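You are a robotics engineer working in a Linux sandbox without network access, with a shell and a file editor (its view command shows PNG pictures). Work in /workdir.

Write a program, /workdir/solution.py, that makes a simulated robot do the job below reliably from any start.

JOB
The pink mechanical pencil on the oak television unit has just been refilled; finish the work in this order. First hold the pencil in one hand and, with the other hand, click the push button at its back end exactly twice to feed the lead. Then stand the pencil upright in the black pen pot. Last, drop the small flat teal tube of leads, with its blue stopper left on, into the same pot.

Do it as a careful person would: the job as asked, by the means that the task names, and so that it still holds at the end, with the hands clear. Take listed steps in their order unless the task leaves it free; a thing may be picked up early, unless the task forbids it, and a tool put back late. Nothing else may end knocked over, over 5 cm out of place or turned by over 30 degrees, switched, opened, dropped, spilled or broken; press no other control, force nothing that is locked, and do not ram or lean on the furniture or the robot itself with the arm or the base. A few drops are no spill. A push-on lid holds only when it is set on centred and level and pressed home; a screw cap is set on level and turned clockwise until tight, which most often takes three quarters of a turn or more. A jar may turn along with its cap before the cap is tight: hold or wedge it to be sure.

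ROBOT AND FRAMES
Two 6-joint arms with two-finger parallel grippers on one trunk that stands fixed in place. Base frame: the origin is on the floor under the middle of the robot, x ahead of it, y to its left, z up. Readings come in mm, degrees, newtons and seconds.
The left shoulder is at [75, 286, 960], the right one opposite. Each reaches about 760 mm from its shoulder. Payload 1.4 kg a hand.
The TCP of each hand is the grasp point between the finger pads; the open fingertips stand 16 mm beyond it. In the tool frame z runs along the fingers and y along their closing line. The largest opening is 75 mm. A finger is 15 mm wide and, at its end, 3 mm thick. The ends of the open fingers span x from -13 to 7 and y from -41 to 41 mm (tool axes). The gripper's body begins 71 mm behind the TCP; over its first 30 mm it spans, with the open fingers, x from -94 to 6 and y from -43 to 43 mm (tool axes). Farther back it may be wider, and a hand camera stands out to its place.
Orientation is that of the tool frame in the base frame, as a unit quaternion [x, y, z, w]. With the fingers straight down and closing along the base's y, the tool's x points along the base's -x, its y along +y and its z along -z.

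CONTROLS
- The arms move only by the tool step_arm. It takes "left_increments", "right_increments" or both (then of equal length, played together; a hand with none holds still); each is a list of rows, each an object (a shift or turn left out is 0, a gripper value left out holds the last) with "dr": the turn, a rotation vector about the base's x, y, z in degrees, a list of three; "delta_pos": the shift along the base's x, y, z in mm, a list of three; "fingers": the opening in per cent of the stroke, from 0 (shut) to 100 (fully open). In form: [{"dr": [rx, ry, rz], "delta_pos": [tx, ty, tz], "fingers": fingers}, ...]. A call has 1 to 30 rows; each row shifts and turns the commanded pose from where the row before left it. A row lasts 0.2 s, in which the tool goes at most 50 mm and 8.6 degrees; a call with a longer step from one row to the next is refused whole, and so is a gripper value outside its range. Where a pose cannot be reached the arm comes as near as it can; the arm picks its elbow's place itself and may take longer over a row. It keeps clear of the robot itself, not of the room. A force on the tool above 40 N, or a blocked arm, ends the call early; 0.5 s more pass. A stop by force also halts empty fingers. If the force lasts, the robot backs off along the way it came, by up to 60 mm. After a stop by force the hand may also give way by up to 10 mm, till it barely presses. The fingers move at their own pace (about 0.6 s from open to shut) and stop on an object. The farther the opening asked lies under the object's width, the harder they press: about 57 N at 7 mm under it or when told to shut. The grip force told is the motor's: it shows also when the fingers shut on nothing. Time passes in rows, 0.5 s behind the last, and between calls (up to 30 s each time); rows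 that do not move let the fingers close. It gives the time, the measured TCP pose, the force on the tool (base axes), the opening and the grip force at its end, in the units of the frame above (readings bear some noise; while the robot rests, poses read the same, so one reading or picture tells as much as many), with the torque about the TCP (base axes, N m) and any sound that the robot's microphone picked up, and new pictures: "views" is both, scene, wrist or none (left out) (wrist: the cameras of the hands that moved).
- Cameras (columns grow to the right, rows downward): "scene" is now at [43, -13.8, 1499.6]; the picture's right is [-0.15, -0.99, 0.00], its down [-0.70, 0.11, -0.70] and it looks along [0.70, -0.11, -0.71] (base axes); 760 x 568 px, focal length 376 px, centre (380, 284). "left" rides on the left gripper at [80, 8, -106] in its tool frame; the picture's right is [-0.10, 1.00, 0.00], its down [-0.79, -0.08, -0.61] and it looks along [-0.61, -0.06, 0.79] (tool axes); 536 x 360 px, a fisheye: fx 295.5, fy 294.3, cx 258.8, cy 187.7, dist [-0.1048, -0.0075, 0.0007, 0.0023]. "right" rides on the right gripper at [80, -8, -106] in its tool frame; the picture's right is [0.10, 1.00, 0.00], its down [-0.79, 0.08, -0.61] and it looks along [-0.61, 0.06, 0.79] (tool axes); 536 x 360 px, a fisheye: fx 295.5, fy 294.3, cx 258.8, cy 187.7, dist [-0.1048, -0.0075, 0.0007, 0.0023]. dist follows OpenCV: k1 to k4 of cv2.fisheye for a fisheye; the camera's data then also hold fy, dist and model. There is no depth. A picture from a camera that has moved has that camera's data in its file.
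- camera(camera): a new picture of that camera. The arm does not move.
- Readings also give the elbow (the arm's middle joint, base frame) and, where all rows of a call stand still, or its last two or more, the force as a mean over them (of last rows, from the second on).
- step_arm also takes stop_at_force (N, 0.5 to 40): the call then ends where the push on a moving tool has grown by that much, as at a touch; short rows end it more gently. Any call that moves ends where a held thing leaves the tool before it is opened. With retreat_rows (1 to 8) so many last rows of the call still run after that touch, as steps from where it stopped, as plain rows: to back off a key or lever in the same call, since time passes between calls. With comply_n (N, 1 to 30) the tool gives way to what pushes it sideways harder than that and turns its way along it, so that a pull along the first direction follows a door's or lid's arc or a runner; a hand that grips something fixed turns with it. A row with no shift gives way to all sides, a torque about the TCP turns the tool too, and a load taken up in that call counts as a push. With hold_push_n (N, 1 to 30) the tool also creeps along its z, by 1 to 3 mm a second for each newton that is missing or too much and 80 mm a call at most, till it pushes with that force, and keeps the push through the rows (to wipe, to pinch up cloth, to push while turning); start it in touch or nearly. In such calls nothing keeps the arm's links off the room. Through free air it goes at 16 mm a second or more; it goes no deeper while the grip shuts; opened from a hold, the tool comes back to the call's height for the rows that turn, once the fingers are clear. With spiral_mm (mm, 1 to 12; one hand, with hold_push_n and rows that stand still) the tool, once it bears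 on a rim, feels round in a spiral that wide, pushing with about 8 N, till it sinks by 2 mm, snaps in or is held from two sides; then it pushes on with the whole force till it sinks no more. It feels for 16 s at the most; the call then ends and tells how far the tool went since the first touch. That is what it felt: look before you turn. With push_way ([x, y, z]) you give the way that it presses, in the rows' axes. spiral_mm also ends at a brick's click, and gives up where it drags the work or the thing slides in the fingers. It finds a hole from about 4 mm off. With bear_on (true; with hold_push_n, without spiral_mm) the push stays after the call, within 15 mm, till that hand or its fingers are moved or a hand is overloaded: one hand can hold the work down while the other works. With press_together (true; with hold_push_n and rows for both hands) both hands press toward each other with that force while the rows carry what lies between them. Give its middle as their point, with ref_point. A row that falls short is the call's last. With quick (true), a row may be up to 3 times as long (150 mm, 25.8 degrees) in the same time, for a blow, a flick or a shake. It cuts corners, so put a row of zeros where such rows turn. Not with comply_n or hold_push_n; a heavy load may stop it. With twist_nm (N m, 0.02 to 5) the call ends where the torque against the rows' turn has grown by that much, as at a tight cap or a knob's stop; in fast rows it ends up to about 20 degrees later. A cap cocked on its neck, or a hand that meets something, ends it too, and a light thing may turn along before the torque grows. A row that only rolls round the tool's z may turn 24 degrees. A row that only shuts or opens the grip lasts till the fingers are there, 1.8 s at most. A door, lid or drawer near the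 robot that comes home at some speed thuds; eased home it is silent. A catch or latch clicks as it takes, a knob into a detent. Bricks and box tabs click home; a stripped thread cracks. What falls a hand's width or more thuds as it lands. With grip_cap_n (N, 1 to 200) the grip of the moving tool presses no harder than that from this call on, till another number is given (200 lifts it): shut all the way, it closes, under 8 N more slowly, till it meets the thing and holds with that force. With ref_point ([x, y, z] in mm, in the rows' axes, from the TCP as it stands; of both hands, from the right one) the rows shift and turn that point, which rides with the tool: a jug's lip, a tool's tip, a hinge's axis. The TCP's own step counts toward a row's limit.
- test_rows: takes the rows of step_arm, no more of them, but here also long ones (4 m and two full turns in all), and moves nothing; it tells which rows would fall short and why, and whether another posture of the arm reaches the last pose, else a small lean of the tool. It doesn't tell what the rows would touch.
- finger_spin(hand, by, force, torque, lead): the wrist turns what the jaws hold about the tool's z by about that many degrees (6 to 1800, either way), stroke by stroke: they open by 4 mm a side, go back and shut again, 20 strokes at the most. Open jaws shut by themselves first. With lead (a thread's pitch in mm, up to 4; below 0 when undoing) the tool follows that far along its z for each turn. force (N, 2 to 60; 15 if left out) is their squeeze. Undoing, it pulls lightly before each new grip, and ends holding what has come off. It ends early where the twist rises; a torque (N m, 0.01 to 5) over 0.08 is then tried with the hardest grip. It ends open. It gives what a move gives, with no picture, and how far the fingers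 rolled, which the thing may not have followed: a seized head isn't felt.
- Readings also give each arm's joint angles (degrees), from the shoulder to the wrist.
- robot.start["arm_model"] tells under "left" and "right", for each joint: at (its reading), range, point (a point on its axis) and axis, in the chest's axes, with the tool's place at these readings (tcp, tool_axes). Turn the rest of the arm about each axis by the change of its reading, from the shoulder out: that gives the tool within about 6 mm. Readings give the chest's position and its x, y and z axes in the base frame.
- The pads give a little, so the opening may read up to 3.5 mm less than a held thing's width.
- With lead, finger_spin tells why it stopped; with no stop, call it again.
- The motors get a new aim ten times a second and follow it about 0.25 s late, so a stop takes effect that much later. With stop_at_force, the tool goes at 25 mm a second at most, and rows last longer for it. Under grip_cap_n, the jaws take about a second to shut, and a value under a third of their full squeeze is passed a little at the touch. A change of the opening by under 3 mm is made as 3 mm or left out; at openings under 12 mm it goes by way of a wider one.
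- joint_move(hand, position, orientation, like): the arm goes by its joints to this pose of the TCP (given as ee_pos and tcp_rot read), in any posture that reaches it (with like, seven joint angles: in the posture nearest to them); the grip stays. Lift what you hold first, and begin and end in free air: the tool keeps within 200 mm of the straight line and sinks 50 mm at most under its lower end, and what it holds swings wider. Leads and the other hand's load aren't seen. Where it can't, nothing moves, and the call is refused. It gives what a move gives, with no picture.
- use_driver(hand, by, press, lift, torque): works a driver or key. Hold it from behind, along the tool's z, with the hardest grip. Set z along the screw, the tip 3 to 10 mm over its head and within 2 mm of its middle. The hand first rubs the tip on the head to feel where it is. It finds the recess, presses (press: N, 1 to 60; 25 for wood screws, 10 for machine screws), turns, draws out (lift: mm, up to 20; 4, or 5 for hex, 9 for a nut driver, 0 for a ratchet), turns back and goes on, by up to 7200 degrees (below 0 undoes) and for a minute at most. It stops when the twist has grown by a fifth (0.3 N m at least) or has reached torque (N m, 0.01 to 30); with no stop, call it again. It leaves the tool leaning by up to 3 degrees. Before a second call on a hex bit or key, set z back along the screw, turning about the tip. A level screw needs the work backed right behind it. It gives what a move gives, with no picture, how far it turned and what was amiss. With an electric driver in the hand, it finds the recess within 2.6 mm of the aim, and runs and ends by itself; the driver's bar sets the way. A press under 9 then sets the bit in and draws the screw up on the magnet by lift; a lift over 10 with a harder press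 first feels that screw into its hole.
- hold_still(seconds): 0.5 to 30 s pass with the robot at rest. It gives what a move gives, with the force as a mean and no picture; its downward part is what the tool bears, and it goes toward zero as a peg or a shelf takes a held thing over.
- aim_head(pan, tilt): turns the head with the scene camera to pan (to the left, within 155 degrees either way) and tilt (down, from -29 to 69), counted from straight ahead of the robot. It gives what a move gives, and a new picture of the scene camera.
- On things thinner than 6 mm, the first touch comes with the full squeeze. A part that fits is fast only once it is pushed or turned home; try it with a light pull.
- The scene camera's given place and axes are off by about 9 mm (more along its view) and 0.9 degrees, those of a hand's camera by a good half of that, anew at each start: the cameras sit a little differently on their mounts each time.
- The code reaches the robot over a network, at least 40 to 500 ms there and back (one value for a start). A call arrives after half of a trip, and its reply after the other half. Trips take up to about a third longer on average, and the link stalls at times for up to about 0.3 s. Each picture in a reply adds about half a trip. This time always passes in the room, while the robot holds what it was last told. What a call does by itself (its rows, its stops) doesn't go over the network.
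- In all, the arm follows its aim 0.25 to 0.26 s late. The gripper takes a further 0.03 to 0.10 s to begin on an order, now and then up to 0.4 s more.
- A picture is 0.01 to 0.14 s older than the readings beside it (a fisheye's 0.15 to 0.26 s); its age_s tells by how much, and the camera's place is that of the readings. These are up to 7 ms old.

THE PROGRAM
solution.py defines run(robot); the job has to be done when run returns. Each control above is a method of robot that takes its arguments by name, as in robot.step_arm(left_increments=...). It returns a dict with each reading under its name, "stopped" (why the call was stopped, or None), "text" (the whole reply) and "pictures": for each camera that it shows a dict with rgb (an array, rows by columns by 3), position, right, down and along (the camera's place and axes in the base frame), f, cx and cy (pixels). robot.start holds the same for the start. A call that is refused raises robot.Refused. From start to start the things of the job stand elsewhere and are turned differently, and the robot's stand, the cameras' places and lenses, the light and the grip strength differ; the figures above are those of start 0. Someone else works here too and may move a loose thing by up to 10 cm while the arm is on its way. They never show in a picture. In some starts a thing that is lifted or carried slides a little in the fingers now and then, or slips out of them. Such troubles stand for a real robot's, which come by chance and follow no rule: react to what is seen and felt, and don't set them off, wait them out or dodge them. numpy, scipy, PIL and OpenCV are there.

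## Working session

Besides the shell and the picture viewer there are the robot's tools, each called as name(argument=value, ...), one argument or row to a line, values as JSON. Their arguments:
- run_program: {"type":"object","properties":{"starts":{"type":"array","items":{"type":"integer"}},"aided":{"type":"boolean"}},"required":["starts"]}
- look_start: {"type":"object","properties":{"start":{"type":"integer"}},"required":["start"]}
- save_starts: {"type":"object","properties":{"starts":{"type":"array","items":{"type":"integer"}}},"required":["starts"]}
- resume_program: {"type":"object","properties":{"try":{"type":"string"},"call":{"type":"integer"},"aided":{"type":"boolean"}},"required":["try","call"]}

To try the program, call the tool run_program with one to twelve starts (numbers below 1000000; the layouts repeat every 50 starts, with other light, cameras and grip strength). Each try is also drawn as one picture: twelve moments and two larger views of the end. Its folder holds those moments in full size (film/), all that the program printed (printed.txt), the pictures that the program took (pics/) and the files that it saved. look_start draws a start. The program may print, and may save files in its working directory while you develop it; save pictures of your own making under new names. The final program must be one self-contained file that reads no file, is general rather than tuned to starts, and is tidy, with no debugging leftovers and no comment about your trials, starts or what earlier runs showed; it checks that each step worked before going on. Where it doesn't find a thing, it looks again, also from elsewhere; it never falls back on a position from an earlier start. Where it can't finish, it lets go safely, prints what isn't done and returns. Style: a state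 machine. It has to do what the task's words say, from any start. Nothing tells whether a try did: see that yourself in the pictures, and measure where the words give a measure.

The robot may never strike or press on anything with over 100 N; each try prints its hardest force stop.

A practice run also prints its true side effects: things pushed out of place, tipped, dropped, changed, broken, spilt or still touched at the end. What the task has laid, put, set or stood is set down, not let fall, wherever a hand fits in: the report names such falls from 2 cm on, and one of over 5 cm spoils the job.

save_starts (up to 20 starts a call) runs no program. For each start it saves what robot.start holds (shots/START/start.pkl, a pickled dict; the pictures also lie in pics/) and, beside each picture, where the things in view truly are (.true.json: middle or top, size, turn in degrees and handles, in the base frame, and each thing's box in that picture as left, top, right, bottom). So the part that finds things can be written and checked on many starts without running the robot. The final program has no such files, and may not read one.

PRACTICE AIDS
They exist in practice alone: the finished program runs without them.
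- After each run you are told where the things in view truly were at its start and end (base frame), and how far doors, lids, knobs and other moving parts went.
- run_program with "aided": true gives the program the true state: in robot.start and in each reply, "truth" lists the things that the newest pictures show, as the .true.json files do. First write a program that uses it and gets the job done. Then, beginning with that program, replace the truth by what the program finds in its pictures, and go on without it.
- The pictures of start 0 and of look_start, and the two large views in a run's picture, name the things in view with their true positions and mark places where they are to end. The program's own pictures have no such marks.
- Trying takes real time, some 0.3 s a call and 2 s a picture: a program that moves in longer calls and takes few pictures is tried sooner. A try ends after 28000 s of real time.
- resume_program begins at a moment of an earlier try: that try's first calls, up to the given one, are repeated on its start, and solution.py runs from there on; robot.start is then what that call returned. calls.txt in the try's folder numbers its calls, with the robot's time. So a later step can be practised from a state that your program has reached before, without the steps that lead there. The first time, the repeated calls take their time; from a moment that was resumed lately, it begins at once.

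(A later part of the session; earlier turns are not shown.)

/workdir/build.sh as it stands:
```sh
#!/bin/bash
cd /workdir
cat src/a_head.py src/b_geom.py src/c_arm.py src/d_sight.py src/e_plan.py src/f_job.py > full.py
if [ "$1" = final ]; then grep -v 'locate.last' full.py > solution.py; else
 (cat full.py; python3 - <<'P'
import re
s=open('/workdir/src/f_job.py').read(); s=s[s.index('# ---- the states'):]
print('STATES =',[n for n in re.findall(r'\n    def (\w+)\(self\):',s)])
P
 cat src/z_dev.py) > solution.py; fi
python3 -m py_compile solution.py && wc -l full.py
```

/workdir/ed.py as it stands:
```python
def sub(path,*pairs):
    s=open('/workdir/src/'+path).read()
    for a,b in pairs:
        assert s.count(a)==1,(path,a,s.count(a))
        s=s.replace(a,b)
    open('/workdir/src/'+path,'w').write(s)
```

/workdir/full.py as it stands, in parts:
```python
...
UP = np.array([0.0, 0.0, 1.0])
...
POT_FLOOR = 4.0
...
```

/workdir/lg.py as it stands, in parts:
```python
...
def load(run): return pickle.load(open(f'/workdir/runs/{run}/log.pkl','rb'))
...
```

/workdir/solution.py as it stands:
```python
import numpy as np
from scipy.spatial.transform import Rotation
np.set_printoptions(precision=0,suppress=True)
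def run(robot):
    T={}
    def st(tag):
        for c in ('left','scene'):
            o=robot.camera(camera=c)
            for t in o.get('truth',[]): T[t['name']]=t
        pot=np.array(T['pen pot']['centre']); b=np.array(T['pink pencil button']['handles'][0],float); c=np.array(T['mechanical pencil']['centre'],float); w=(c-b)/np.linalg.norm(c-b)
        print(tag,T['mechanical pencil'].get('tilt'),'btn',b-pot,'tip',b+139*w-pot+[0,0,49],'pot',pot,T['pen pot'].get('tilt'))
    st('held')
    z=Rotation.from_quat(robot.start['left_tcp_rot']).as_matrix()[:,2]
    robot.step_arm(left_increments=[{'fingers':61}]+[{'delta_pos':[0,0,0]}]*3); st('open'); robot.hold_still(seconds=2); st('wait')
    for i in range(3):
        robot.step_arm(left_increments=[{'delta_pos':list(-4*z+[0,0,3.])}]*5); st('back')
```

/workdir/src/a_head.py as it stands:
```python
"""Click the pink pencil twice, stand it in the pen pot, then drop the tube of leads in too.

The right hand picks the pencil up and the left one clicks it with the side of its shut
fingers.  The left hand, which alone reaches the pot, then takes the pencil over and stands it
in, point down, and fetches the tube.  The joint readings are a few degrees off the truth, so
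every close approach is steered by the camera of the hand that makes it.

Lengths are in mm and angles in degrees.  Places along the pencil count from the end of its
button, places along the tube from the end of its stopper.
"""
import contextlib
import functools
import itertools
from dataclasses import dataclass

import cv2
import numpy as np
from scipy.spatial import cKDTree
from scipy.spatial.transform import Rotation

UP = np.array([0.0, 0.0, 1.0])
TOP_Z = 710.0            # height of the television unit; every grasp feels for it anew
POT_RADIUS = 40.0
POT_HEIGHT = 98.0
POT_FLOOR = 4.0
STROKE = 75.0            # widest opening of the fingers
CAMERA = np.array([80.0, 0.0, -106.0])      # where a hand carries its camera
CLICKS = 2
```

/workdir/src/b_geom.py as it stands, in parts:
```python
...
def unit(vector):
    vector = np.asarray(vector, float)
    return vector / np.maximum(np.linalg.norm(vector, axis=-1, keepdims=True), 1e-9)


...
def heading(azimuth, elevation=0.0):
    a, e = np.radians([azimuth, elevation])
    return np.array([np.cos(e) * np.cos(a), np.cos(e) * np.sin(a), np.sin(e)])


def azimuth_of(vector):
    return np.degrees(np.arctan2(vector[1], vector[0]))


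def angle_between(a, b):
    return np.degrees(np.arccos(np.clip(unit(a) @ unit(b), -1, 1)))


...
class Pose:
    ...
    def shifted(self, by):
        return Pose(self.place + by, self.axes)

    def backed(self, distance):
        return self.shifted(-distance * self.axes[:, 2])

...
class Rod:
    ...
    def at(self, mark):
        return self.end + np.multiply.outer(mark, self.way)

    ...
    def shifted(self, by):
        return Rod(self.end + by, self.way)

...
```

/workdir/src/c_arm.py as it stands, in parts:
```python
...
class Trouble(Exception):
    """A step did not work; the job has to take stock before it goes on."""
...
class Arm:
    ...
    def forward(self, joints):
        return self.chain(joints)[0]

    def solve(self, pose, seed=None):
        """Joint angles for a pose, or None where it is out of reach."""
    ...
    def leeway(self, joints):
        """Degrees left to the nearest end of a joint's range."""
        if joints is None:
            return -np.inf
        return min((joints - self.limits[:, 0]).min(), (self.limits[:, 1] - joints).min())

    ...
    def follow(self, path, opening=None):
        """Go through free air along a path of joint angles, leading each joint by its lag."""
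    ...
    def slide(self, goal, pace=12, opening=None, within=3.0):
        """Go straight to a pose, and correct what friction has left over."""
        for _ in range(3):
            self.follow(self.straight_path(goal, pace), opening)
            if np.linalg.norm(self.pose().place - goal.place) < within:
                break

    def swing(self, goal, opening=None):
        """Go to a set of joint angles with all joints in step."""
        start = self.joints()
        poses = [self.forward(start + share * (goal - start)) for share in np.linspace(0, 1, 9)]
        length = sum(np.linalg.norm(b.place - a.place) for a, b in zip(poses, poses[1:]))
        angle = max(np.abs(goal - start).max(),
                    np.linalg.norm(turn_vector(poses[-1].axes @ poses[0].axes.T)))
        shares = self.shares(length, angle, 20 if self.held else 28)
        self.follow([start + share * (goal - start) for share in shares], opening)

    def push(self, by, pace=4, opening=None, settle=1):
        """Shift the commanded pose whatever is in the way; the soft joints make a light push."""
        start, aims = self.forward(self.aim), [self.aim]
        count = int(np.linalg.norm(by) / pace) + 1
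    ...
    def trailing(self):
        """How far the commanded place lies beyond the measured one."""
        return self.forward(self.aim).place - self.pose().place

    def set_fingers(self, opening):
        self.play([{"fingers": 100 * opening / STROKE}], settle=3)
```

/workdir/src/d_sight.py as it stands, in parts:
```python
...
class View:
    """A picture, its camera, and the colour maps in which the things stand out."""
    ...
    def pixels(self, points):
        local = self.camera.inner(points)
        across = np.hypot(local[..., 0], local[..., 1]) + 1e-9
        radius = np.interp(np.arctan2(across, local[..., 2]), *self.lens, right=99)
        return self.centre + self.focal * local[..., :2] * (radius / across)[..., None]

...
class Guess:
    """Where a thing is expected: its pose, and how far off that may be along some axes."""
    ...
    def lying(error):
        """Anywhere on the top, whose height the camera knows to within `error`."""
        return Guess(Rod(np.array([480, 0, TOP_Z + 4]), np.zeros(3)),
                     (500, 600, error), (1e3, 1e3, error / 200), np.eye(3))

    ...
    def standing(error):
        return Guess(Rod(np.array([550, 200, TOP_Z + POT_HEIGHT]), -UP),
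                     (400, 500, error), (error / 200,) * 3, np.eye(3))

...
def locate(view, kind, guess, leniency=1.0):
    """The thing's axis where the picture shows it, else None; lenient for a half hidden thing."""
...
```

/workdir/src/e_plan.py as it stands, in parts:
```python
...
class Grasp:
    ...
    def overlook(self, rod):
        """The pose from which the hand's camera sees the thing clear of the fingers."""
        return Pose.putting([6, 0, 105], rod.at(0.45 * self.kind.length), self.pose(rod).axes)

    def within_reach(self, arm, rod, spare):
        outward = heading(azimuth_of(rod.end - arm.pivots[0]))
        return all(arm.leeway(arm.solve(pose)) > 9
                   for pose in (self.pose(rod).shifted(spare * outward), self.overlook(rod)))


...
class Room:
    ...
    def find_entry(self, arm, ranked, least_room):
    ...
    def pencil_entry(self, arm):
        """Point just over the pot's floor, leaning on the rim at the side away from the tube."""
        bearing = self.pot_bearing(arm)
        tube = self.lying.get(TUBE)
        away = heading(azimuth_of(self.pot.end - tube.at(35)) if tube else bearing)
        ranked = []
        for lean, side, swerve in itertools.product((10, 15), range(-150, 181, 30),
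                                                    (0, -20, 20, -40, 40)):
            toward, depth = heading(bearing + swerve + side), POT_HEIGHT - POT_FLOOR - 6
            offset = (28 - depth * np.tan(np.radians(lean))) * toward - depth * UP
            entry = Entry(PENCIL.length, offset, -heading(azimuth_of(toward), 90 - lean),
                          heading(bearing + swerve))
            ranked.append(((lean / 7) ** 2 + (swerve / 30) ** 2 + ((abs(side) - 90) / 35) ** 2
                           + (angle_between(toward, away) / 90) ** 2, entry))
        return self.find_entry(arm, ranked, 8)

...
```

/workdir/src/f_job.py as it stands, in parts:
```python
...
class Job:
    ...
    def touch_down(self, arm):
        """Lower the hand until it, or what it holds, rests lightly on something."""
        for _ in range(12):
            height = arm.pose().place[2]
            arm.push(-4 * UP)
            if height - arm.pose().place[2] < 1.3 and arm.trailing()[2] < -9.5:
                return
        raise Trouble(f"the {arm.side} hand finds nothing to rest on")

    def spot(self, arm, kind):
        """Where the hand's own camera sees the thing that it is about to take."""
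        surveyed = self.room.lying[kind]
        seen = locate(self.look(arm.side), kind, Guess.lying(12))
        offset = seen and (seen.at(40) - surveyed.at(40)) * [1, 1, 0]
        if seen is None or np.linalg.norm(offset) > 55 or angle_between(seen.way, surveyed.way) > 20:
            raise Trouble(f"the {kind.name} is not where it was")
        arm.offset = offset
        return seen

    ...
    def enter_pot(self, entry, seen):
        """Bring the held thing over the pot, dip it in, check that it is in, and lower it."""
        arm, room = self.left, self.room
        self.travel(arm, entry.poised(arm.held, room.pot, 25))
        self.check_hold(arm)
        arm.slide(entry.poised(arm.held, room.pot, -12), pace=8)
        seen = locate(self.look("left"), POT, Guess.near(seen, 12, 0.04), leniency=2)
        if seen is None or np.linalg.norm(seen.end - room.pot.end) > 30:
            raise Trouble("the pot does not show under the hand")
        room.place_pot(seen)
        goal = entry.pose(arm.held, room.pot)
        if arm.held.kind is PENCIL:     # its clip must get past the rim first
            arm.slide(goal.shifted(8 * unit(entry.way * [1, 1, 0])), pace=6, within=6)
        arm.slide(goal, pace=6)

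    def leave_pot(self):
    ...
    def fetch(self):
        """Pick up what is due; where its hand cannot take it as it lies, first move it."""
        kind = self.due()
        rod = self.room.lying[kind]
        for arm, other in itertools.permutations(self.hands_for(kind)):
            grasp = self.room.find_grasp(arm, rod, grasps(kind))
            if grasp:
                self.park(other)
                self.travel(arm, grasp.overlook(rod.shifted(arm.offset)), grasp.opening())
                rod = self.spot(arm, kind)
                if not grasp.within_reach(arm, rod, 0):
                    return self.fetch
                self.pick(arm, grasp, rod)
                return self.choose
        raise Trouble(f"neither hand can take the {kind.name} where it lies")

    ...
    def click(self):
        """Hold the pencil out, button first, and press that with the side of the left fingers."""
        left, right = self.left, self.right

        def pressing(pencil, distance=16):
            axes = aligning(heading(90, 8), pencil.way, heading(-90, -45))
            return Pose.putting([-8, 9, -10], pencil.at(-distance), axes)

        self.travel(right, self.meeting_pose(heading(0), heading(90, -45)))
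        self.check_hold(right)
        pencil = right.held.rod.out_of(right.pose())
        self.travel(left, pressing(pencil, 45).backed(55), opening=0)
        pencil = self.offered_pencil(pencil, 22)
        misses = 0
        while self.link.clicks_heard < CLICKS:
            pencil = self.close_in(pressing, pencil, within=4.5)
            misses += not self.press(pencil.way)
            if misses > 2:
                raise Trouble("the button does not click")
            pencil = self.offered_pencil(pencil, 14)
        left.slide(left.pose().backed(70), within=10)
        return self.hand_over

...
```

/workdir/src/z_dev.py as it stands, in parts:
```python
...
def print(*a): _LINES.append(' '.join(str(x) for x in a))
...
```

```bash
cd /workdir; ./build.sh; awk '/== click/,/== stand_pencil/' runs/017_start104/log.txt | grep -v push | cut -c1-170 | sed -n '1,8p;14,40p'
```

```text
1236 full.py
== click t=58.0 clicks 0
  swing right at [477.3 -40.5 858.8] trail [-1.1 -2.5  0. ] gap 8.5 q [ 20  33 106   0  61  40] btn -0.0 heard 0
    see#6 right pencil [39 39 37 37] end [410.8 -35.3 854.2] way [100   0  -2] err [-1.2 -2.1 -4. ] tool [ 64.1  -0.3 -19. ] [-92   0  39]
  swing left at [351.5   0.1 879.1] trail [-2.2 -0.3  3.7] gap 0.0 q [ 38  14 121   8  62 -38] btn -0.0 heard 0
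    see#7 left pencil [65 65 65 65] end [400.9 -46.  871. ] way [100  -4   7] err [-11.4 -16.3  18.5] tool [-27.5  43.7  44.4] [-9 99 11]
  slide left at [377.8 -46.3 855.4] trail [ 2.5 -3.3 -1. ] gap 0.0 q [ 42  25 113   2  65 -39] btn -0.0 heard 0
    see#8 left pencil [69 69 69 43] end [398.8 -45.1 868.7] way [100  -5   7] err [-13.5 -15.7  16.1] tool [-6.9 22.9 -6.7] [ 0 99 14]
   !! heard: click
  slide left at [371.6   2.7 896.9] trail [-2.6  1.5  2.8] gap 0.0 q [ 37  14 116  12  61 -47] btn -0.0 heard 2
== hand_over t=114.8 clicks 2
  swing right at [ 488.5  -41.  1025.8] trail [-3.2 -0.8  2. ] gap 8.5 q [ 19  13 106   0  62  40]
  swing right at [ 489.5  -29.6 1032.6] trail [-0.2  0.1 -1.9] gap 8.5 q [25 21 79 44 83 89]
   !! right hand out of reach, approached as far as the arm can: row 4 (row 4: the arm would meet the other arm; short by 10.0 mm and 1.0 degrees)
  swing right at [493.6 -28.2 993.9] trail [  1.7  -2.  -11.7] gap 8.5 q [25 26 78 45 84 89]
    see#12 right pencil [41 41 41 39] end [ 455.8   20.8 1013.9] way [ 61 -68 -41] err [-0.9 -0.5 -1.8] tool [ 62.7   0.1 -17.2] [-92  -1  38]
   !! left hand out of reach, approached as far as the arm can: row 4 (row 4: the arm would meet the other arm; short by 1.0 mm and 3.0 degrees)
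  swing left at [369.8   7.8 901.4] trail [-2.7 -1.2  3.1] gap 36.0 q [ 37  11 120   8  63 -42]
    see#13 left pencil [35 35 35 35] end [ 444.     8.3 1034.5] way [ 61 -69 -38] err [-12.3 -13.6  21.5] tool [-90.9  95.5 -76.5] [-17  47  87]
  slide left at [ 409.3   -2.7 1034. ] trail [-4.8 -0.2  1.8] gap 36.0 q [ 52   0 132 -25 136  81]
    see#14 left pencil [59 59 59 59] end [ 442.8   12.8 1035.6] way [ 65 -67 -36] err [-9.3 -7.3 26.6] tool [-19.8  -0.9  31.1] [65 -3 76]
  slide left at [ 452.9   -2.3 1027.4] trail [-4.3 -0.4  3.3] gap 36.0 q [ 47   8 127 -32 134  79]
    see#15 left pencil [64 64 64 64] end [ 444.    13.2 1034.1] way [ 66 -66 -36] err [-7.8 -6.7 25.4] tool [-15.9   0.7 -10.5] [68 -1 73]
  set_fingers left at [ 451.1    1.4 1021. ] trail [-2.5 -4.1  9.7] gap 10.4 q [ 47   8 128 -31 135  79]
  set_fingers right at [493.4 -27.9 991.3] trail [ 1.9 -2.3 -9.1] gap 35.5 q [25 26 78 45 83 89]
  slide right at [ 466.   -45.  1045.5] trail [ 1.5 -2.3  3.9] gap 35.5 q [25 20 75 55 84 87]
    see#16 left pencil [79 79 79 79] end [ 444.3   13.8 1036.2] way [ 64 -67 -37] err [-8.5 -7.5 25.5] tool [-16.3  -7.7  -9.8] [69 -1 72]
  swing right at [ 289.3 -431.6  977.9] trail [-0.9 -2.7 -3.6] gap 35.5 q [-30  -6 110  61  90   0]
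== stand_pencil t=175.2 clicks 2
```

```bash
cd /workdir; python3 - <<'P'
from ed import sub
sub('c_arm.py',
('''        self.follow([start + share * (goal - start) for share in shares], opening)
''','''        self.follow([start + share * (goal - start) for share in shares], opening)
        if np.abs(self.joints() - goal).max() > 4:
            self.aim = self.joints()
            raise Trouble(f"the {self.side} arm did not get where it was sent")
'''),
('''    def set_fingers(self, opening):''','''    def slack(self):
        """How far the hand trails its command, by friction alone, on its way down."""
        joints = self.joints()
        lower = self.solve(self.pose().shifted(-3 * UP), joints)
        ahead = joints if lower is None else joints + self.LAG * np.sign(lower - joints)
        return max(self.forward(joints).place[2] - self.forward(ahead).place[2], 6)

    def set_fingers(self, opening):'''))
sub('e_plan.py',
('''    def within_reach(self, arm, rod, spare):
        outward = heading(azimuth_of(rod.end - arm.pivots[0]))
        return all(arm.leeway(arm.solve(pose)) > 9
                   for pose in (self.pose(rod).shifted(spare * outward), self.overlook(rod)))
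''','''    def within_reach(self, arm, rod, spare):
        outward = heading(azimuth_of(rod.end - arm.pivots[0]))
        return all(arm.leeway(arm.solve(pose)) > 10
                   for pose in (self.pose(rod).shifted(spare * outward), self.overlook(rod)))
'''),
('POT_HEIGHT - POT_FLOOR - 6\n','POT_HEIGHT - POT_FLOOR\n'),
('"""Point just over the pot\'s floor, leaning','"""Point on the pot\'s floor, leaning'),
('return self.find_entry(arm, ranked, 8)','return self.find_entry(arm, ranked, 4)'))
sub('f_job.py',
('if not grasp.within_reach(arm, rod, 0):','if arm.leeway(arm.solve(grasp.pose(rod))) < 7:'),
('''        offset = seen and (seen.at(40) - surveyed.at(40)) * [1, 1, 0]
        if seen is None or np.linalg.norm(offset) > 55 or angle_between(seen.way, surveyed.way) > 20:
            raise Trouble(f"the {kind.name} is not where it was")
        arm.offset = offset
''','''        if seen is None or np.linalg.norm((seen.at(40) - surveyed.at(40))[:2]) > 55 \\
                or angle_between(seen.way, surveyed.way) > 20:
            raise Trouble(f"the {kind.name} is not where it was")
        arm.offset = seen.at(40) - surveyed.at(40)
'''),
('arm.trailing()[2] < -9.5:','-arm.trailing()[2] > 1.3 * arm.slack() + 2:'),
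('arm.slide(goal.shifted(8 * unit(entry.way * [1, 1, 0])), pace=6, within=6)','arm.slide(goal.shifted(7 * unit(entry.way * [1, 1, 0]) + 13 * UP), pace=6, within=6)'),
('        arm.slide(goal, pace=6)\n','        arm.slide(goal, pace=5, within=6)\n'),
('left.slide(left.pose().backed(70), within=10)','left.slide(left.pose().backed(150), within=20)'),
)
P
./build.sh; cat t3.py; cat vis.py | head -30; ls shots/0 shots/0/pics
```

```text
1246 full.py
from vis import *
import json
from multiprocessing import Pool
cv2.setNumThreads(1)
NAME={PENCIL:'mechanical pencil',TUBE:'lead tube',POT:'pen pot'}; MID={PENCIL:79,TUBE:39.5,POT:49}
def one(s):
    st=pickle.load(open(f'shots/{s}/start.pkl','rb')); out=[]; T={}
    for c in ('scene','left','right'):
        for t in json.load(open(f'shots/{s}/pics/000_{c}.true.json'))['things']: T[t['name']]=t
    for c in ('scene','left','right'):
        p=st['pictures'][c]; v=View(p)
        for k in (PENCIL,TUBE,POT):
            if NAME[k] not in T: continue
            true=np.array(T[NAME[k]]['centre'],float); u=v.pixels(true)
            if not(20<u[0]<p['rgb'].shape[1]-20 and 20<u[1]<p['rgb'].shape[0]-20): continue
            g=Guess.standing() if k is POT else Guess.lying(k); g.shift=(500,500,60)
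            r=locate(v,k,g)
            if r is None: out.append((s,c,k.name,None)); continue
            m=r.at(MID[k]); out.append((s,c,k.name,locate.last[0].max(),np.linalg.norm(m-v.camera.place)/np.linalg.norm(true-v.camera.place),np.linalg.norm(true-v.camera.place),angle_between(m-v.camera.place,true-v.camera.place),*r.way))
    return out
if __name__=='__main__':
    R=sum(Pool(2).map(one,range(50)),[])
    for c in ('scene','left','right'):
        for k in (PENCIL,TUBE,POT):
            a=[r for r in R if r[1]==c and r[2]==k.name]; f=np.array([r[3:] for r in a if r[3] is not None])
            if len(f)==0: continue
            f=f[f[:,3]<8]
            print(c,k.name,len(a),len(f),'score',np.percentile(f[:,0],[10,50,90]),'ratio',np.round(np.percentile(f[:,1],[10,50,90])*100-100,1),'dist',np.median(f[:,2]).round(),'ang',np.median(f[:,3]).round(1),'way',np.median(f[:,4:],0),'flipped',(f[:,5]<-0.5).sum())
import pickle,time,sys
exec(''.join(open(f'/workdir/src/{n}.py').read() for n in ('a_head','b_geom','c_arm','d_sight')))
np.set_printoptions(precision=2,suppress=True,linewidth=200)
def draw(p,view,kind,rod,sc=2,im=None):
    if im is None: im=cv2.resize(cv2.cvtColor(p['rgb'],cv2.COLOR_RGB2BGR),None,fx=sc,fy=sc,interpolation=cv2.INTER_CUBIC)
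    if rod is None: return im
    s=unit(np.cross(rod.way,view.camera.place-rod.end)); F=np.array([rod.way,s,np.cross(s,rod.way)])
    for e in kind.edges:
        pts=(e.inside+e.outside)/2 if kind is not POT or e.colour=='black' else e.inside
        for u in view.pixels(rod.end+pts@F): cv2.circle(im,tuple(np.round(((u+0.5)*sc-0.5)*8).astype(int).tolist()),7,(0,255,0),-1,cv2.LINE_AA,3)
    return im
def mont(ims,cols,out='/workdir/v/a.png'):
    H=max(i.shape[0] for i in ims);W=max(i.shape[1] for i in ims)
    ims=[cv2.copyMakeBorder(i,0,H-i.shape[0],0,W-i.shape[1],0) for i in ims]
    while len(ims)%cols: ims.append(np.zeros_like(ims[0]))
    cv2.imwrite(out,np.vstack([np.hstack(ims[i:i+cols]) for i in range(0,len(ims),cols)]))
def crop(im,view,pts,sc,size=(480,480)):
    c=view.pixels(np.array(pts,float)).mean(0)*sc
    return cv2.getRectSubPix(im,size,tuple(map(float,c)))
shots/0:
pics
start.pkl

shots/0/pics:
000_left.json
000_left.png
000_left.true.json
000_right.json
000_right.png
000_right.true.json
000_scene.json
000_scene.png
000_scene.true.json
```

save_starts(
  starts=[137,201,202,203,204,205,206,207,208,209,210,211,212,213,214,215,216,217,218,219],
)

```text
shots/137: start.pkl, pics/000_scene.true.json, pics/000_right.true.json, pics/000_left.true.json
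shots/201: start.pkl, pics/000_scene.true.json, pics/000_right.true.json, pics/000_left.true.json
shots/202: start.pkl, pics/000_scene.true.json, pics/000_right.true.json, pics/000_left.true.json
shots/203: start.pkl, pics/000_scene.true.json, pics/000_right.true.json, pics/000_left.true.json
shots/204: start.pkl, pics/000_scene.true.json, pics/000_right.true.json, pics/000_left.true.json
shots/205: start.pkl, pics/000_scene.true.json, pics/000_right.true.json, pics/000_left.true.json
shots/206: start.pkl, pics/000_scene.true.json, pics/000_right.true.json, pics/000_left.true.json
shots/207: start.pkl, pics/000_scene.true.json, pics/000_right.true.json, pics/000_left.true.json
shots/208: start.pkl, pics/000_scene.true.json, pics/000_right.true.json, pics/000_left.true.json
shots/209: start.pkl, pics/000_scene.true.json, pics/000_right.true.json, pics/000_left.true.json
shots/210: start.pkl, pics/000_scene.true.json, pics/000_right.true.json, pics/000_left.true.json
shots/211: start.pkl, pics/000_scene.true.json, pics/000_right.true.json, pics/000_left.true.json
shots/212: start.pkl, pics/000_scene.true.json, pics/000_right.true.json, pics/000_left.true.json
shots/213: start.pkl, pics/000_scene.true.json, pics/000_right.true.json, pics/000_left.true.json
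shots/214: start.pkl, pics/000_scene.true.json, pics/000_right.true.json, pics/000_left.true.json
shots/215: start.pkl, pics/000_scene.true.json, pics/000_right.true.json, pics/000_left.true.json
shots/216: start.pkl, pics/000_scene.true.json, pics/000_right.true.json, pics/000_left.true.json
shots/217: start.pkl, pics/000_scene.true.json, pics/000_right.true.json, pics/000_left.true.json
shots/218: start.pkl, pics/000_scene.true.json, pics/000_right.true.json, pics/000_left.true.json
shots/219: start.pkl, pics/000_scene.true.json, pics/000_right.true.json, pics/000_left.true.json
```

save_starts(
  starts=[220,221,222,223,224,225,226,227,228,229,230,231,232,233,234,235,236,237,238,239],
)

```text
shots/220: start.pkl, pics/000_scene.true.json, pics/000_right.true.json, pics/000_left.true.json
shots/221: start.pkl, pics/000_scene.true.json, pics/000_right.true.json, pics/000_left.true.json
shots/222: start.pkl, pics/000_scene.true.json, pics/000_right.true.json, pics/000_left.true.json
shots/223: start.pkl, pics/000_scene.true.json, pics/000_right.true.json, pics/000_left.true.json
shots/224: start.pkl, pics/000_scene.true.json, pics/000_right.true.json, pics/000_left.true.json
shots/225: start.pkl, pics/000_scene.true.json, pics/000_right.true.json, pics/000_left.true.json
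shots/226: start.pkl, pics/000_scene.true.json, pics/000_right.true.json, pics/000_left.true.json
shots/227: start.pkl, pics/000_scene.true.json, pics/000_right.true.json, pics/000_left.true.json
shots/228: start.pkl, pics/000_scene.true.json, pics/000_right.true.json, pics/000_left.true.json
shots/229: start.pkl, pics/000_scene.true.json, pics/000_right.true.json, pics/000_left.true.json
shots/230: start.pkl, pics/000_scene.true.json, pics/000_right.true.json, pics/000_left.true.json
shots/231: start.pkl, pics/000_scene.true.json, pics/000_right.true.json, pics/000_left.true.json
shots/232: start.pkl, pics/000_scene.true.json, pics/000_right.true.json, pics/000_left.true.json
shots/233: start.pkl, pics/000_scene.true.json, pics/000_right.true.json, pics/000_left.true.json
shots/234: start.pkl, pics/000_scene.true.json, pics/000_right.true.json, pics/000_left.true.json
shots/235: start.pkl, pics/000_scene.true.json, pics/000_right.true.json, pics/000_left.true.json
shots/236: start.pkl, pics/000_scene.true.json, pics/000_right.true.json, pics/000_left.true.json
shots/237: start.pkl, pics/000_scene.true.json, pics/000_right.true.json, pics/000_left.true.json
shots/238: start.pkl, pics/000_scene.true.json, pics/000_right.true.json, pics/000_left.true.json
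shots/239: start.pkl, pics/000_scene.true.json, pics/000_right.true.json, pics/000_left.true.json
```

save_starts(
  starts=[240,241,242,243,244,245,246,247,248,249,250,251,252,253,254,255,256,257,258,259],
)

```text
shots/240: start.pkl, pics/000_scene.true.json, pics/000_right.true.json, pics/000_left.true.json
shots/241: start.pkl, pics/000_scene.true.json, pics/000_right.true.json, pics/000_left.true.json
shots/242: start.pkl, pics/000_scene.true.json, pics/000_right.true.json, pics/000_left.true.json
shots/243: start.pkl, pics/000_scene.true.json, pics/000_right.true.json, pics/000_left.true.json
shots/244: start.pkl, pics/000_scene.true.json, pics/000_right.true.json, pics/000_left.true.json
shots/245: start.pkl, pics/000_scene.true.json, pics/000_right.true.json, pics/000_left.true.json
shots/246: start.pkl, pics/000_scene.true.json, pics/000_right.true.json, pics/000_left.true.json
shots/247: start.pkl, pics/000_scene.true.json, pics/000_right.true.json, pics/000_left.true.json
shots/248: start.pkl, pics/000_scene.true.json, pics/000_right.true.json, pics/000_left.true.json
shots/249: start.pkl, pics/000_scene.true.json, pics/000_right.true.json, pics/000_left.true.json
shots/250: start.pkl, pics/000_scene.true.json, pics/000_right.true.json, pics/000_left.true.json
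shots/251: start.pkl, pics/000_scene.true.json, pics/000_right.true.json, pics/000_left.true.json
shots/252: start.pkl, pics/000_scene.true.json, pics/000_right.true.json, pics/000_left.true.json
shots/253: start.pkl, pics/000_scene.true.json, pics/000_right.true.json, pics/000_left.true.json
shots/254: start.pkl, pics/000_scene.true.json, pics/000_right.true.json, pics/000_left.true.json
shots/255: start.pkl, pics/000_scene.true.json, pics/000_right.true.json, pics/000_left.true.json
shots/256: start.pkl, pics/000_scene.true.json, pics/000_right.true.json, pics/000_left.true.json
shots/257: start.pkl, pics/000_scene.true.json, pics/000_right.true.json, pics/000_left.true.json
shots/258: start.pkl, pics/000_scene.true.json, pics/000_right.true.json, pics/000_left.true.json
shots/259: start.pkl, pics/000_scene.true.json, pics/000_right.true.json, pics/000_left.true.json
```

save_starts(
  starts=[260,261,262,263,264,265,266,267,268,269,270,271,272,273,274,275,276,277,278,279],
)

```text
shots/260: start.pkl, pics/000_scene.true.json, pics/000_right.true.json, pics/000_left.true.json
shots/261: start.pkl, pics/000_scene.true.json, pics/000_right.true.json, pics/000_left.true.json
shots/262: start.pkl, pics/000_scene.true.json, pics/000_right.true.json, pics/000_left.true.json
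shots/263: start.pkl, pics/000_scene.true.json, pics/000_right.true.json, pics/000_left.true.json
shots/264: start.pkl, pics/000_scene.true.json, pics/000_right.true.json, pics/000_left.true.json
shots/265: start.pkl, pics/000_scene.true.json, pics/000_right.true.json, pics/000_left.true.json
shots/266: start.pkl, pics/000_scene.true.json, pics/000_right.true.json, pics/000_left.true.json
shots/267: start.pkl, pics/000_scene.true.json, pics/000_right.true.json, pics/000_left.true.json
shots/268: start.pkl, pics/000_scene.true.json, pics/000_right.true.json, pics/000_left.true.json
shots/269: start.pkl, pics/000_scene.true.json, pics/000_right.true.json, pics/000_left.true.json
shots/270: start.pkl, pics/000_scene.true.json, pics/000_right.true.json, pics/000_left.true.json
shots/271: start.pkl, pics/000_scene.true.json, pics/000_right.true.json, pics/000_left.true.json
shots/272: start.pkl, pics/000_scene.true.json, pics/000_right.true.json, pics/000_left.true.json
shots/273: start.pkl, pics/000_scene.true.json, pics/000_right.true.json, pics/000_left.true.json
shots/274: start.pkl, pics/000_scene.true.json, pics/000_right.true.json, pics/000_left.true.json
shots/275: start.pkl, pics/000_scene.true.json, pics/000_right.true.json, pics/000_left.true.json
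shots/276: start.pkl, pics/000_scene.true.json, pics/000_right.true.json, pics/000_left.true.json
shots/277: start.pkl, pics/000_scene.true.json, pics/000_right.true.json, pics/000_left.true.json
shots/278: start.pkl, pics/000_scene.true.json, pics/000_right.true.json, pics/000_left.true.json
shots/279: start.pkl, pics/000_scene.true.json, pics/000_right.true.json, pics/000_left.true.json
```

```bash
cd /workdir; cat > t11.py <<'P'
from vis import *
import json,os
from multiprocessing import Pool
cv2.setNumThreads(1)
NAME={PENCIL:'mechanical pencil',TUBE:'lead tube',POT:'pen pot'}; MID={PENCIL:78,TUBE:39.5,POT:49}
def one(s):
    st=pickle.load(open(f'shots/{s}/start.pkl','rb')); out=[]; T={}
    for c in ('scene','left','right'):
        for t in json.load(open(f'shots/{s}/pics/000_{c}.true.json'))['things']: T[t['name']]=t
    for c in ('scene','left','right'):
        p=st['pictures'][c]; v=View(p); e=3 if c=='scene' else 12
        for k in (PENCIL,TUBE,POT):
            true=np.array(T[NAME[k]]['centre'],float); u=v.pixels(true)
            inside=(40<u[0]<p['rgb'].shape[1]-40 and 30<u[1]<(p['rgb'].shape[0]-20 if c=='scene' else 150))
            locate.last=(np.zeros(1),None)
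            r=locate(v,k,Guess.standing(e) if k is POT else Guess.lying(e),leniency=100)
            sc=locate.last[0].max()
            d=999 if r is None else np.linalg.norm((r.at(MID[k])-true)[:2]); w=r is not None and (k is POT or r.way[1]>0.9)
            out.append((s,c,k.name,inside,round(sc*100),'ok' if d<45 and w else 'flip' if d<70 else 'else'))
    return out
if __name__=='__main__':
    S=sorted(int(d) for d in os.listdir('shots'))
    R=sum(Pool(2).map(one,S),[]); pickle.dump(R,open('t11.pkl','wb'))
    for c in ('scene','left','right'):
        for k in (PENCIL,TUBE,POT):
            a=[r for r in R if r[1]==c and r[2]==k.name]; ok=sorted((r[4],r[0]) for r in a if r[5]=='ok' and r[3])
            print(c,k.name,len(ok),'low',ok[:5],'med',ok[len(ok)//2][0] if ok else '','| missed',[(r[0],r[4],r[5]) for r in a if r[3] and r[5]!='ok'][:6],'| false',sorted([(r[4],r[0],r[5]) for r in a if r[5]!='ok' and not r[3]])[::-1][:3])
P
time python3 t11.py
```

```text
scene pencil 120 low [(19, 16), (19, 47), (21, 27), (21, 223), (21, 249)] med 34 | missed [(6, 23, 'flip'), (34, 15, 'flip'), (35, 21, 'flip'), (215, 20, 'else'), (221, 20, 'flip'), (241, 22, 'flip')] | false []
scene tube of leads 108 low [(17, 249), (21, 245), (24, 11), (24, 203), (24, 239)] med 39 | missed [(23, 0, 'else'), (41, 30, 'flip'), (202, 39, 'flip'), (208, 21, 'flip'), (215, 0, 'else'), (223, 25, 'flip')] | false []
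scene pen pot 21 low [(14, 256), (15, 267), (16, 0), (18, 38), (18, 42)] med 23 | missed [(1, 14, 'else'), (2, 20, 'else'), (3, 14, 'else'), (4, 16, 'else'), (5, 13, 'else'), (7, 14, 'else')] | false []
left pencil 0 low [] med  | missed [] | false [(40, 250, 'flip'), (38, 7, 'flip'), (35, 49, 'flip')]
left tube of leads 5 low [(62, 38), (65, 15), (67, 137), (68, 213), (71, 263)] med 67 | missed [] | false [(58, 207, 'flip'), (0, 34, 'else')]
left pen pot 0 low [] med  | missed [] | false [(42, 250, 'flip'), (31, 0, 'flip'), (30, 279, 'flip')]
right pencil 9 low [(51, 215), (54, 236), (56, 201), (59, 38), (59, 238)] med 59 | missed [] | false [(42, 237, 'flip'), (42, 204, 'flip'), (42, 0, 'flip')]
right tube of leads 1 low [(68, 236)] med 68 | missed [] | false [(54, 250, 'flip'), (44, 21, 'flip'), (39, 13, 'flip')]
right pen pot 0 low [] med  | missed [] | false [(39, 255, 'flip'), (39, 13, 'flip'), (39, 11, 'flip')]
real	3m37.623s
user	6m51.496s
sys	0m5.899s
```

```bash
cd /workdir; ls; wc -l src/*; cat build.sh; cat src/a_head.py src/b_geom.py src/c_arm.py
```

```text
__pycache__
base.py
base2.py
build.sh
cam.py
cfg.py
cfg2.py
cfg3.py
col.py
crop.py
e1.py
e2.py
e3.py
e4.py
e5.py
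e6.py
ed.py
end.py
fr.py
full.py
jumps.py
kin.py
lean.py
lg.py
mg.py
mont.py
off.py
pics
rel.py
runs
shots
show.py
sm.sh
solution.py
src
start0
t1.py
t10.py
t11.pkl
t11.py
t2.py
t3.py
t4.py
t5.py
t6.py
t7.py
t8.py
t9.py
tab.py
v
vis.py
x1.py
   28 src/a_head.py
   97 src/b_geom.py
  217 src/c_arm.py
  256 src/d_sight.py
  239 src/e_plan.py
  409 src/f_job.py
   69 src/z_dev.py
 1315 total
#!/bin/bash
cd /workdir
cat src/a_head.py src/b_geom.py src/c_arm.py src/d_sight.py src/e_plan.py src/f_job.py > full.py
if [ "$1" = final ]; then grep -v 'locate.last' full.py > solution.py; else
 (cat full.py; python3 - <<'P'
import re
s=open('/workdir/src/f_job.py').read(); s=s[s.index('# ---- the states'):]
print('STATES =',[n for n in re.findall(r'\n    def (\w+)\(self\):',s)])
P
 cat src/z_dev.py) > solution.py; fi
python3 -m py_compile solution.py && wc -l full.py
"""Click the pink pencil twice, stand it in the pen pot, then drop the tube of leads in too.

The right hand picks the pencil up and the left one clicks it with the side of its shut
fingers.  The left hand, which alone reaches the pot, then takes the pencil over and stands it
in, point down, and fetches the tube.  The joint readings are a few degrees off the truth, so
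every close approach is steered by the camera of the hand that makes it.

Lengths are in mm and angles in degrees.  Places along the pencil count from the end of its
button, places along the tube from the end of its stopper.
"""
import contextlib
import functools
import itertools
from dataclasses import dataclass

import cv2
import numpy as np
from scipy.spatial import cKDTree
from scipy.spatial.transform import Rotation

UP = np.array([0.0, 0.0, 1.0])
TOP_Z = 710.0            # height of the television unit; every grasp feels for it anew
POT_RADIUS = 40.0
POT_HEIGHT = 98.0
POT_FLOOR = 4.0
STROKE = 75.0            # widest opening of the fingers
CAMERA = np.array([80.0, 0.0, -106.0])      # where a hand carries its camera
CLICKS = 2


# ---------------------------------------------------------------------------------- geometry

def unit(vector):
    vector = np.asarray(vector, float)
    return vector / np.maximum(np.linalg.norm(vector, axis=-1, keepdims=True), 1e-9)


def turn(axis, degrees):
    """Rotation matrix about a unit axis."""
    x, y, z = axis
    cross = np.array([[0, -z, y], [z, 0, -x], [-y, x, 0]])
    angle = np.radians(degrees)
    return np.eye(3) + np.sin(angle) * cross + (1 - np.cos(angle)) * cross @ cross


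def turn_vector(matrix):
    return Rotation.from_matrix(matrix).as_rotvec(degrees=True)


def heading(azimuth, elevation=0.0):
    a, e = np.radians([azimuth, elevation])
    return np.array([np.cos(e) * np.cos(a), np.cos(e) * np.sin(a), np.sin(e)])


def azimuth_of(vector):
    return np.degrees(np.arctan2(vector[1], vector[0]))


def angle_between(a, b):
    return np.degrees(np.arccos(np.clip(unit(a) @ unit(b), -1, 1)))


def axes_from(z, x):
    """Axes with z as given and x as near to the given one as can be."""
    z = unit(z)
    x = unit(x - z * np.dot(x, z))
    return np.column_stack([x, np.cross(z, x), z])


def aligning(own_way, way, fingers):
    """Tool axes that turn the tool's `own_way` into `way`, with z as near to `fingers` as can be."""
    return axes_from(way, fingers) @ axes_from(own_way, UP).T


@dataclass
class Pose:
    place: np.ndarray
    axes: np.ndarray

    @staticmethod
    def putting(local, at, axes):
        """The pose with these axes that has its own point `local` at the place `at`."""
        return Pose(at - axes @ np.asarray(local, float), axes)

    def outer(self, local):
        return self.place + np.asarray(local, float) @ self.axes.T

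    def inner(self, point):
        return (point - self.place) @ self.axes

    def shifted(self, by):
        return Pose(self.place + by, self.axes)

    def backed(self, distance):
        return self.shifted(-distance * self.axes[:, 2])

    def toward(self, other, share):
        step = Rotation.from_rotvec(share * turn_vector(other.axes @ self.axes.T), degrees=True)
        return Pose(self.place + share * (other.place - self.place), step.as_matrix() @ self.axes)


@dataclass
class Rod:
    """The axis of a long thing: its back end and the way to its other end."""
    end: np.ndarray
    way: np.ndarray

    @staticmethod
    def through(point, mark, way):
        return Rod(point - mark * way, way)

    def at(self, mark):
        return self.end + np.multiply.outer(mark, self.way)

    def mark_of(self, point):
        return (point - self.end) @ self.way

    def shifted(self, by):
        return Rod(self.end + by, self.way)

    def into(self, pose):
        return Rod(pose.inner(self.end), self.way @ pose.axes)

    def out_of(self, pose):
        return Rod(pose.outer(self.end), pose.axes @ self.way)


# ------------------------------------------------------------------------------------- robot

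class Trouble(Exception):
    """A step did not work; the job has to take stock before it goes on."""


class Link:
    """Passes calls to the robot, keeps the newest readings and counts the clicks heard."""

    def __init__(self, robot):
        self.robot = robot
        self.readings = dict(robot.start)
        self.clicks_heard = 0

    def call(self, control, **arguments):
        try:
            reply = getattr(self.robot, control)(**arguments)
        except self.robot.Refused as refusal:
            raise Trouble(f"{control} was refused: {refusal}") from refusal
        self.readings.update(reply)
        self.clicks_heard += str(reply.get("heard", "")).count("click")
        return reply

    def picture(self, camera):
        return self.call("camera", camera=camera)["pictures"][camera]


def box_points(*spans, step=16):
    ticks = [np.linspace(low, high, 2 + int(abs(high - low) / step)) for low, high in spans]
    return np.stack(np.meshgrid(*ticks), -1).reshape(-1, 3)


@functools.lru_cache(maxsize=None)
def hand_points(gap):
    """Points that outline the fingers, the gripper's body, the wrist and the camera."""
    parts = [box_points((-94, 6), (-45, 45), (-100, -68), step=25),
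             box_points((-72, -14), (-30, 30), (-215, -100), step=30),
             box_points((-14, 65), (-6, 6), (-128, -114), step=25),
             box_points((65, 98), (-22, 22), (-130, -95), step=20)]
    for z, back, thickness in ((16, -11, 3), (4, -18, 5), (-10, -28, 9), (-28, -43, 14),
                               (-47, -60, 20)):
        parts += [[(x, side * (gap / 2 + thickness), z) for x in (back, back / 2, 7)]
                  for side in (-1, 1)]
    return np.vstack(parts)


class Arm:
    JOINTS = [0, 1, 3, 4, 5, 6]                             # the readings that are real joints
    LAG = np.array([0.17, 0.62, 0.45, 0.38, 0.30, 0.33])    # how far each trails in friction
    WORKING = np.array([30.0, 50, 80, 20, 90, 0])

    def __init__(self, link, side):
        self.link, self.side = link, side
        start = link.robot.start
        model = start["arm_model"][side]
        chest = Pose(np.array(start["chest position"]), np.array(start["chest axes"]).T)
        self.zero = np.array(model["at"])[self.JOINTS]
        self.pivots = chest.outer(np.array(model["point"])[self.JOINTS])
        self.hinges = unit(np.array(model["axis"])[self.JOINTS]) @ chest.axes.T
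        tool = np.array(model["tool_axes"])
        self.home = Pose(chest.outer(model["tcp"]), chest.axes @ axes_from(tool[2], tool[0]))
        self.limits = np.array(model["range"], float)[self.JOINTS]
        self.limits[2, 0] = 9           # a nearly straight elbow steers badly,
        self.limits[4] = 12, 168        # and so does a wrist that lies along its pitch axis
        self.aim = self.joints()        # the joint angles last commanded
        self.held = None                # what the fingers hold, a Held
        self.offset = np.zeros(3)       # from where the survey saw a thing to where this hand did

    def pose(self):
        readings = self.link.readings
        return Pose(np.array(readings[f"{self.side}_ee_pos"], float),
                    Rotation.from_quat(readings[f"{self.side}_tcp_rot"]).as_matrix())

    def joints(self):
        read = np.array(self.link.readings[f"{self.side}_joint angles"])[self.JOINTS]
        solved = self.solve(self.pose(), read)
        return read if solved is None else solved

    def gap(self):
        return self.link.readings[f"{self.side}_finger_gap"]

    def chain(self, joints):
        """The tool's pose, and a point on the axis and the axis of every joint."""
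        axes, shift, pivots, hinges = np.eye(3), np.zeros(3), [], []
        for pivot, hinge, angle in zip(self.pivots, self.hinges, joints - self.zero):
            pivots.append(axes @ pivot + shift)
            hinges.append(axes @ hinge)
            axes = axes @ turn(hinge, angle)
            shift = pivots[-1] - axes @ pivot
        tool = Pose(axes @ self.home.place + shift, axes @ self.home.axes)
        return tool, np.array(pivots), np.array(hinges)

    def forward(self, joints):
        return self.chain(joints)[0]

    def solve(self, pose, seed=None):
        """Joint angles for a pose, or None where it is out of reach."""
        joints = np.array(self.WORKING if seed is None else seed, float)
        for _ in range(30):
            tool, pivots, hinges = self.chain(joints)
            miss = np.r_[pose.place - tool.place,
                         200 * np.radians(turn_vector(pose.axes @ tool.axes.T))]
            if np.linalg.norm(miss) < 0.05:
                return joints
            slope = np.vstack([np.cross(hinges, tool.place - pivots).T, 200 * hinges.T])
            step = np.degrees(np.linalg.solve(slope.T @ slope + 20 * np.eye(6), slope.T @ miss))
            joints = joints + step * min(1, 25 / np.abs(step).max())
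            joints = np.clip(joints, self.limits[:, 0] - 10, self.limits[:, 1] + 10)
        return None

    def leeway(self, joints):
        """Degrees left to the nearest end of a joint's range."""
        if joints is None:
            return -np.inf
        return min((joints - self.limits[:, 0]).min(), (self.limits[:, 1] - joints).min())

    def outline(self, pose):
        """Points that outline the hand and what it holds."""
        points = hand_points(round(self.gap()))
        if self.held:
            points = np.vstack([points, self.held.rod.at(np.linspace(0, self.held.kind.length, 8))])
        return pose.outer(points)

    def play(self, rows, settle):
        rows = rows + [{"delta_pos": [0, 0, 0]}] * settle
        for first in range(0, len(rows), 30):
            reply = self.link.call("step_arm", **{f"{self.side}_increments": rows[first:first + 30]})
            if reply["stopped"]:
                self.link.call("hold_still", seconds=0.5)
                self.aim = self.joints()
                raise Trouble(f"the {self.side} arm was stopped: {reply['stopped']}")
        if self.held and self.gap() < self.held.kind.least_gap:
            raise Trouble(f"the {self.held.kind.name} slipped out of the {self.side} hand")

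    def command(self, aims, opening=None, settle=2):
        """Send these joint angles as rows, one after the other."""
        poses = [self.forward(joints) for joints in [self.aim, *aims]]
        rows = []
        for before, after in zip(poses, poses[1:]):
            shift, twist = after.place - before.place, turn_vector(after.axes @ before.axes.T)
            parts = int(max(np.linalg.norm(shift) / 48, np.linalg.norm(twist) / 8.3)) + 1
            rows += [{"delta_pos": (shift / parts).tolist(), "dr": (twist / parts).tolist()}] * parts
        if opening is not None:
            rows[0] = dict(rows[0], fingers=100 * opening / STROKE)
        self.aim = aims[-1]
        self.play(rows, settle)

    def follow(self, path, opening=None):
        """Go through free air along a path of joint angles, leading each joint by its lag."""
        lead = np.clip(self.aim - path[0], -self.LAG, self.LAG)
        aims = []
        for before, after in zip(path, path[1:]):
            lead = np.clip(lead + 12 * (after - before), -self.LAG, self.LAG)
            aims.append(after + lead)
        self.command(aims, opening)
        reached = self.joints()
        self.aim = np.clip(self.aim, reached - self.LAG - 0.4, reached + self.LAG + 0.4)

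    def shares(self, length, angle, pace):
        """Shares of a way, row by row, that start and stop softly."""
        count = int(max(length / pace, 4.5 * angle / pace) + 3)
        return 0.5 - 0.5 * np.cos(np.linspace(0, np.pi, count + 1))

    def straight_path(self, goal, pace):
        start, path = self.pose(), [self.joints()]
        angle = np.linalg.norm(turn_vector(goal.axes @ start.axes.T))
        for share in self.shares(np.linalg.norm(goal.place - start.place), angle, pace)[1:]:
            path.append(self.solve(start.toward(goal, share), path[-1]))
            if self.leeway(path[-1]) < 0:
                raise Trouble(f"the {self.side} arm cannot follow a straight line there")
        return path

    def slide(self, goal, pace=12, opening=None, within=3.0):
        """Go straight to a pose, and correct what friction has left over."""
        for _ in range(3):
            self.follow(self.straight_path(goal, pace), opening)
            if np.linalg.norm(self.pose().place - goal.place) < within:
                break

    def swing(self, goal, opening=None):
        """Go to a set of joint angles with all joints in step."""
        start = self.joints()
        poses = [self.forward(start + share * (goal - start)) for share in np.linspace(0, 1, 9)]
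        length = sum(np.linalg.norm(b.place - a.place) for a, b in zip(poses, poses[1:]))
        angle = max(np.abs(goal - start).max(),
                    np.linalg.norm(turn_vector(poses[-1].axes @ poses[0].axes.T)))
        shares = self.shares(length, angle, 20 if self.held else 28)
        self.follow([start + share * (goal - start) for share in shares], opening)
        if np.abs(self.joints() - goal).max() > 4:
            self.aim = self.joints()
            raise Trouble(f"the {self.side} arm did not get where it was sent")

    def push(self, by, pace=4, opening=None, settle=1):
        """Shift the commanded pose whatever is in the way; the soft joints make a light push."""
        start, aims = self.forward(self.aim), [self.aim]
        count = int(np.linalg.norm(by) / pace) + 1
        for step in range(1, count + 1):
            aims.append(self.solve(start.shifted(by * step / count), aims[-1]))
            if self.leeway(aims[-1]) < 0:
                raise Trouble(f"the {self.side} arm cannot push that far")
        self.command(aims[1:], opening, settle)

    def trailing(self):
        """How far the commanded place lies beyond the measured one."""
        return self.forward(self.aim).place - self.pose().place

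    def slack(self):
        """How far the hand trails its command, by friction alone, on its way down."""
        joints = self.joints()
        lower = self.solve(self.pose().shifted(-3 * UP), joints)
        ahead = joints if lower is None else joints + self.LAG * np.sign(lower - joints)
        return max(self.forward(joints).place[2] - self.forward(ahead).place[2], 6)

    def set_fingers(self, opening):
        self.play([{"fingers": 100 * opening / STROKE}], settle=3)
```

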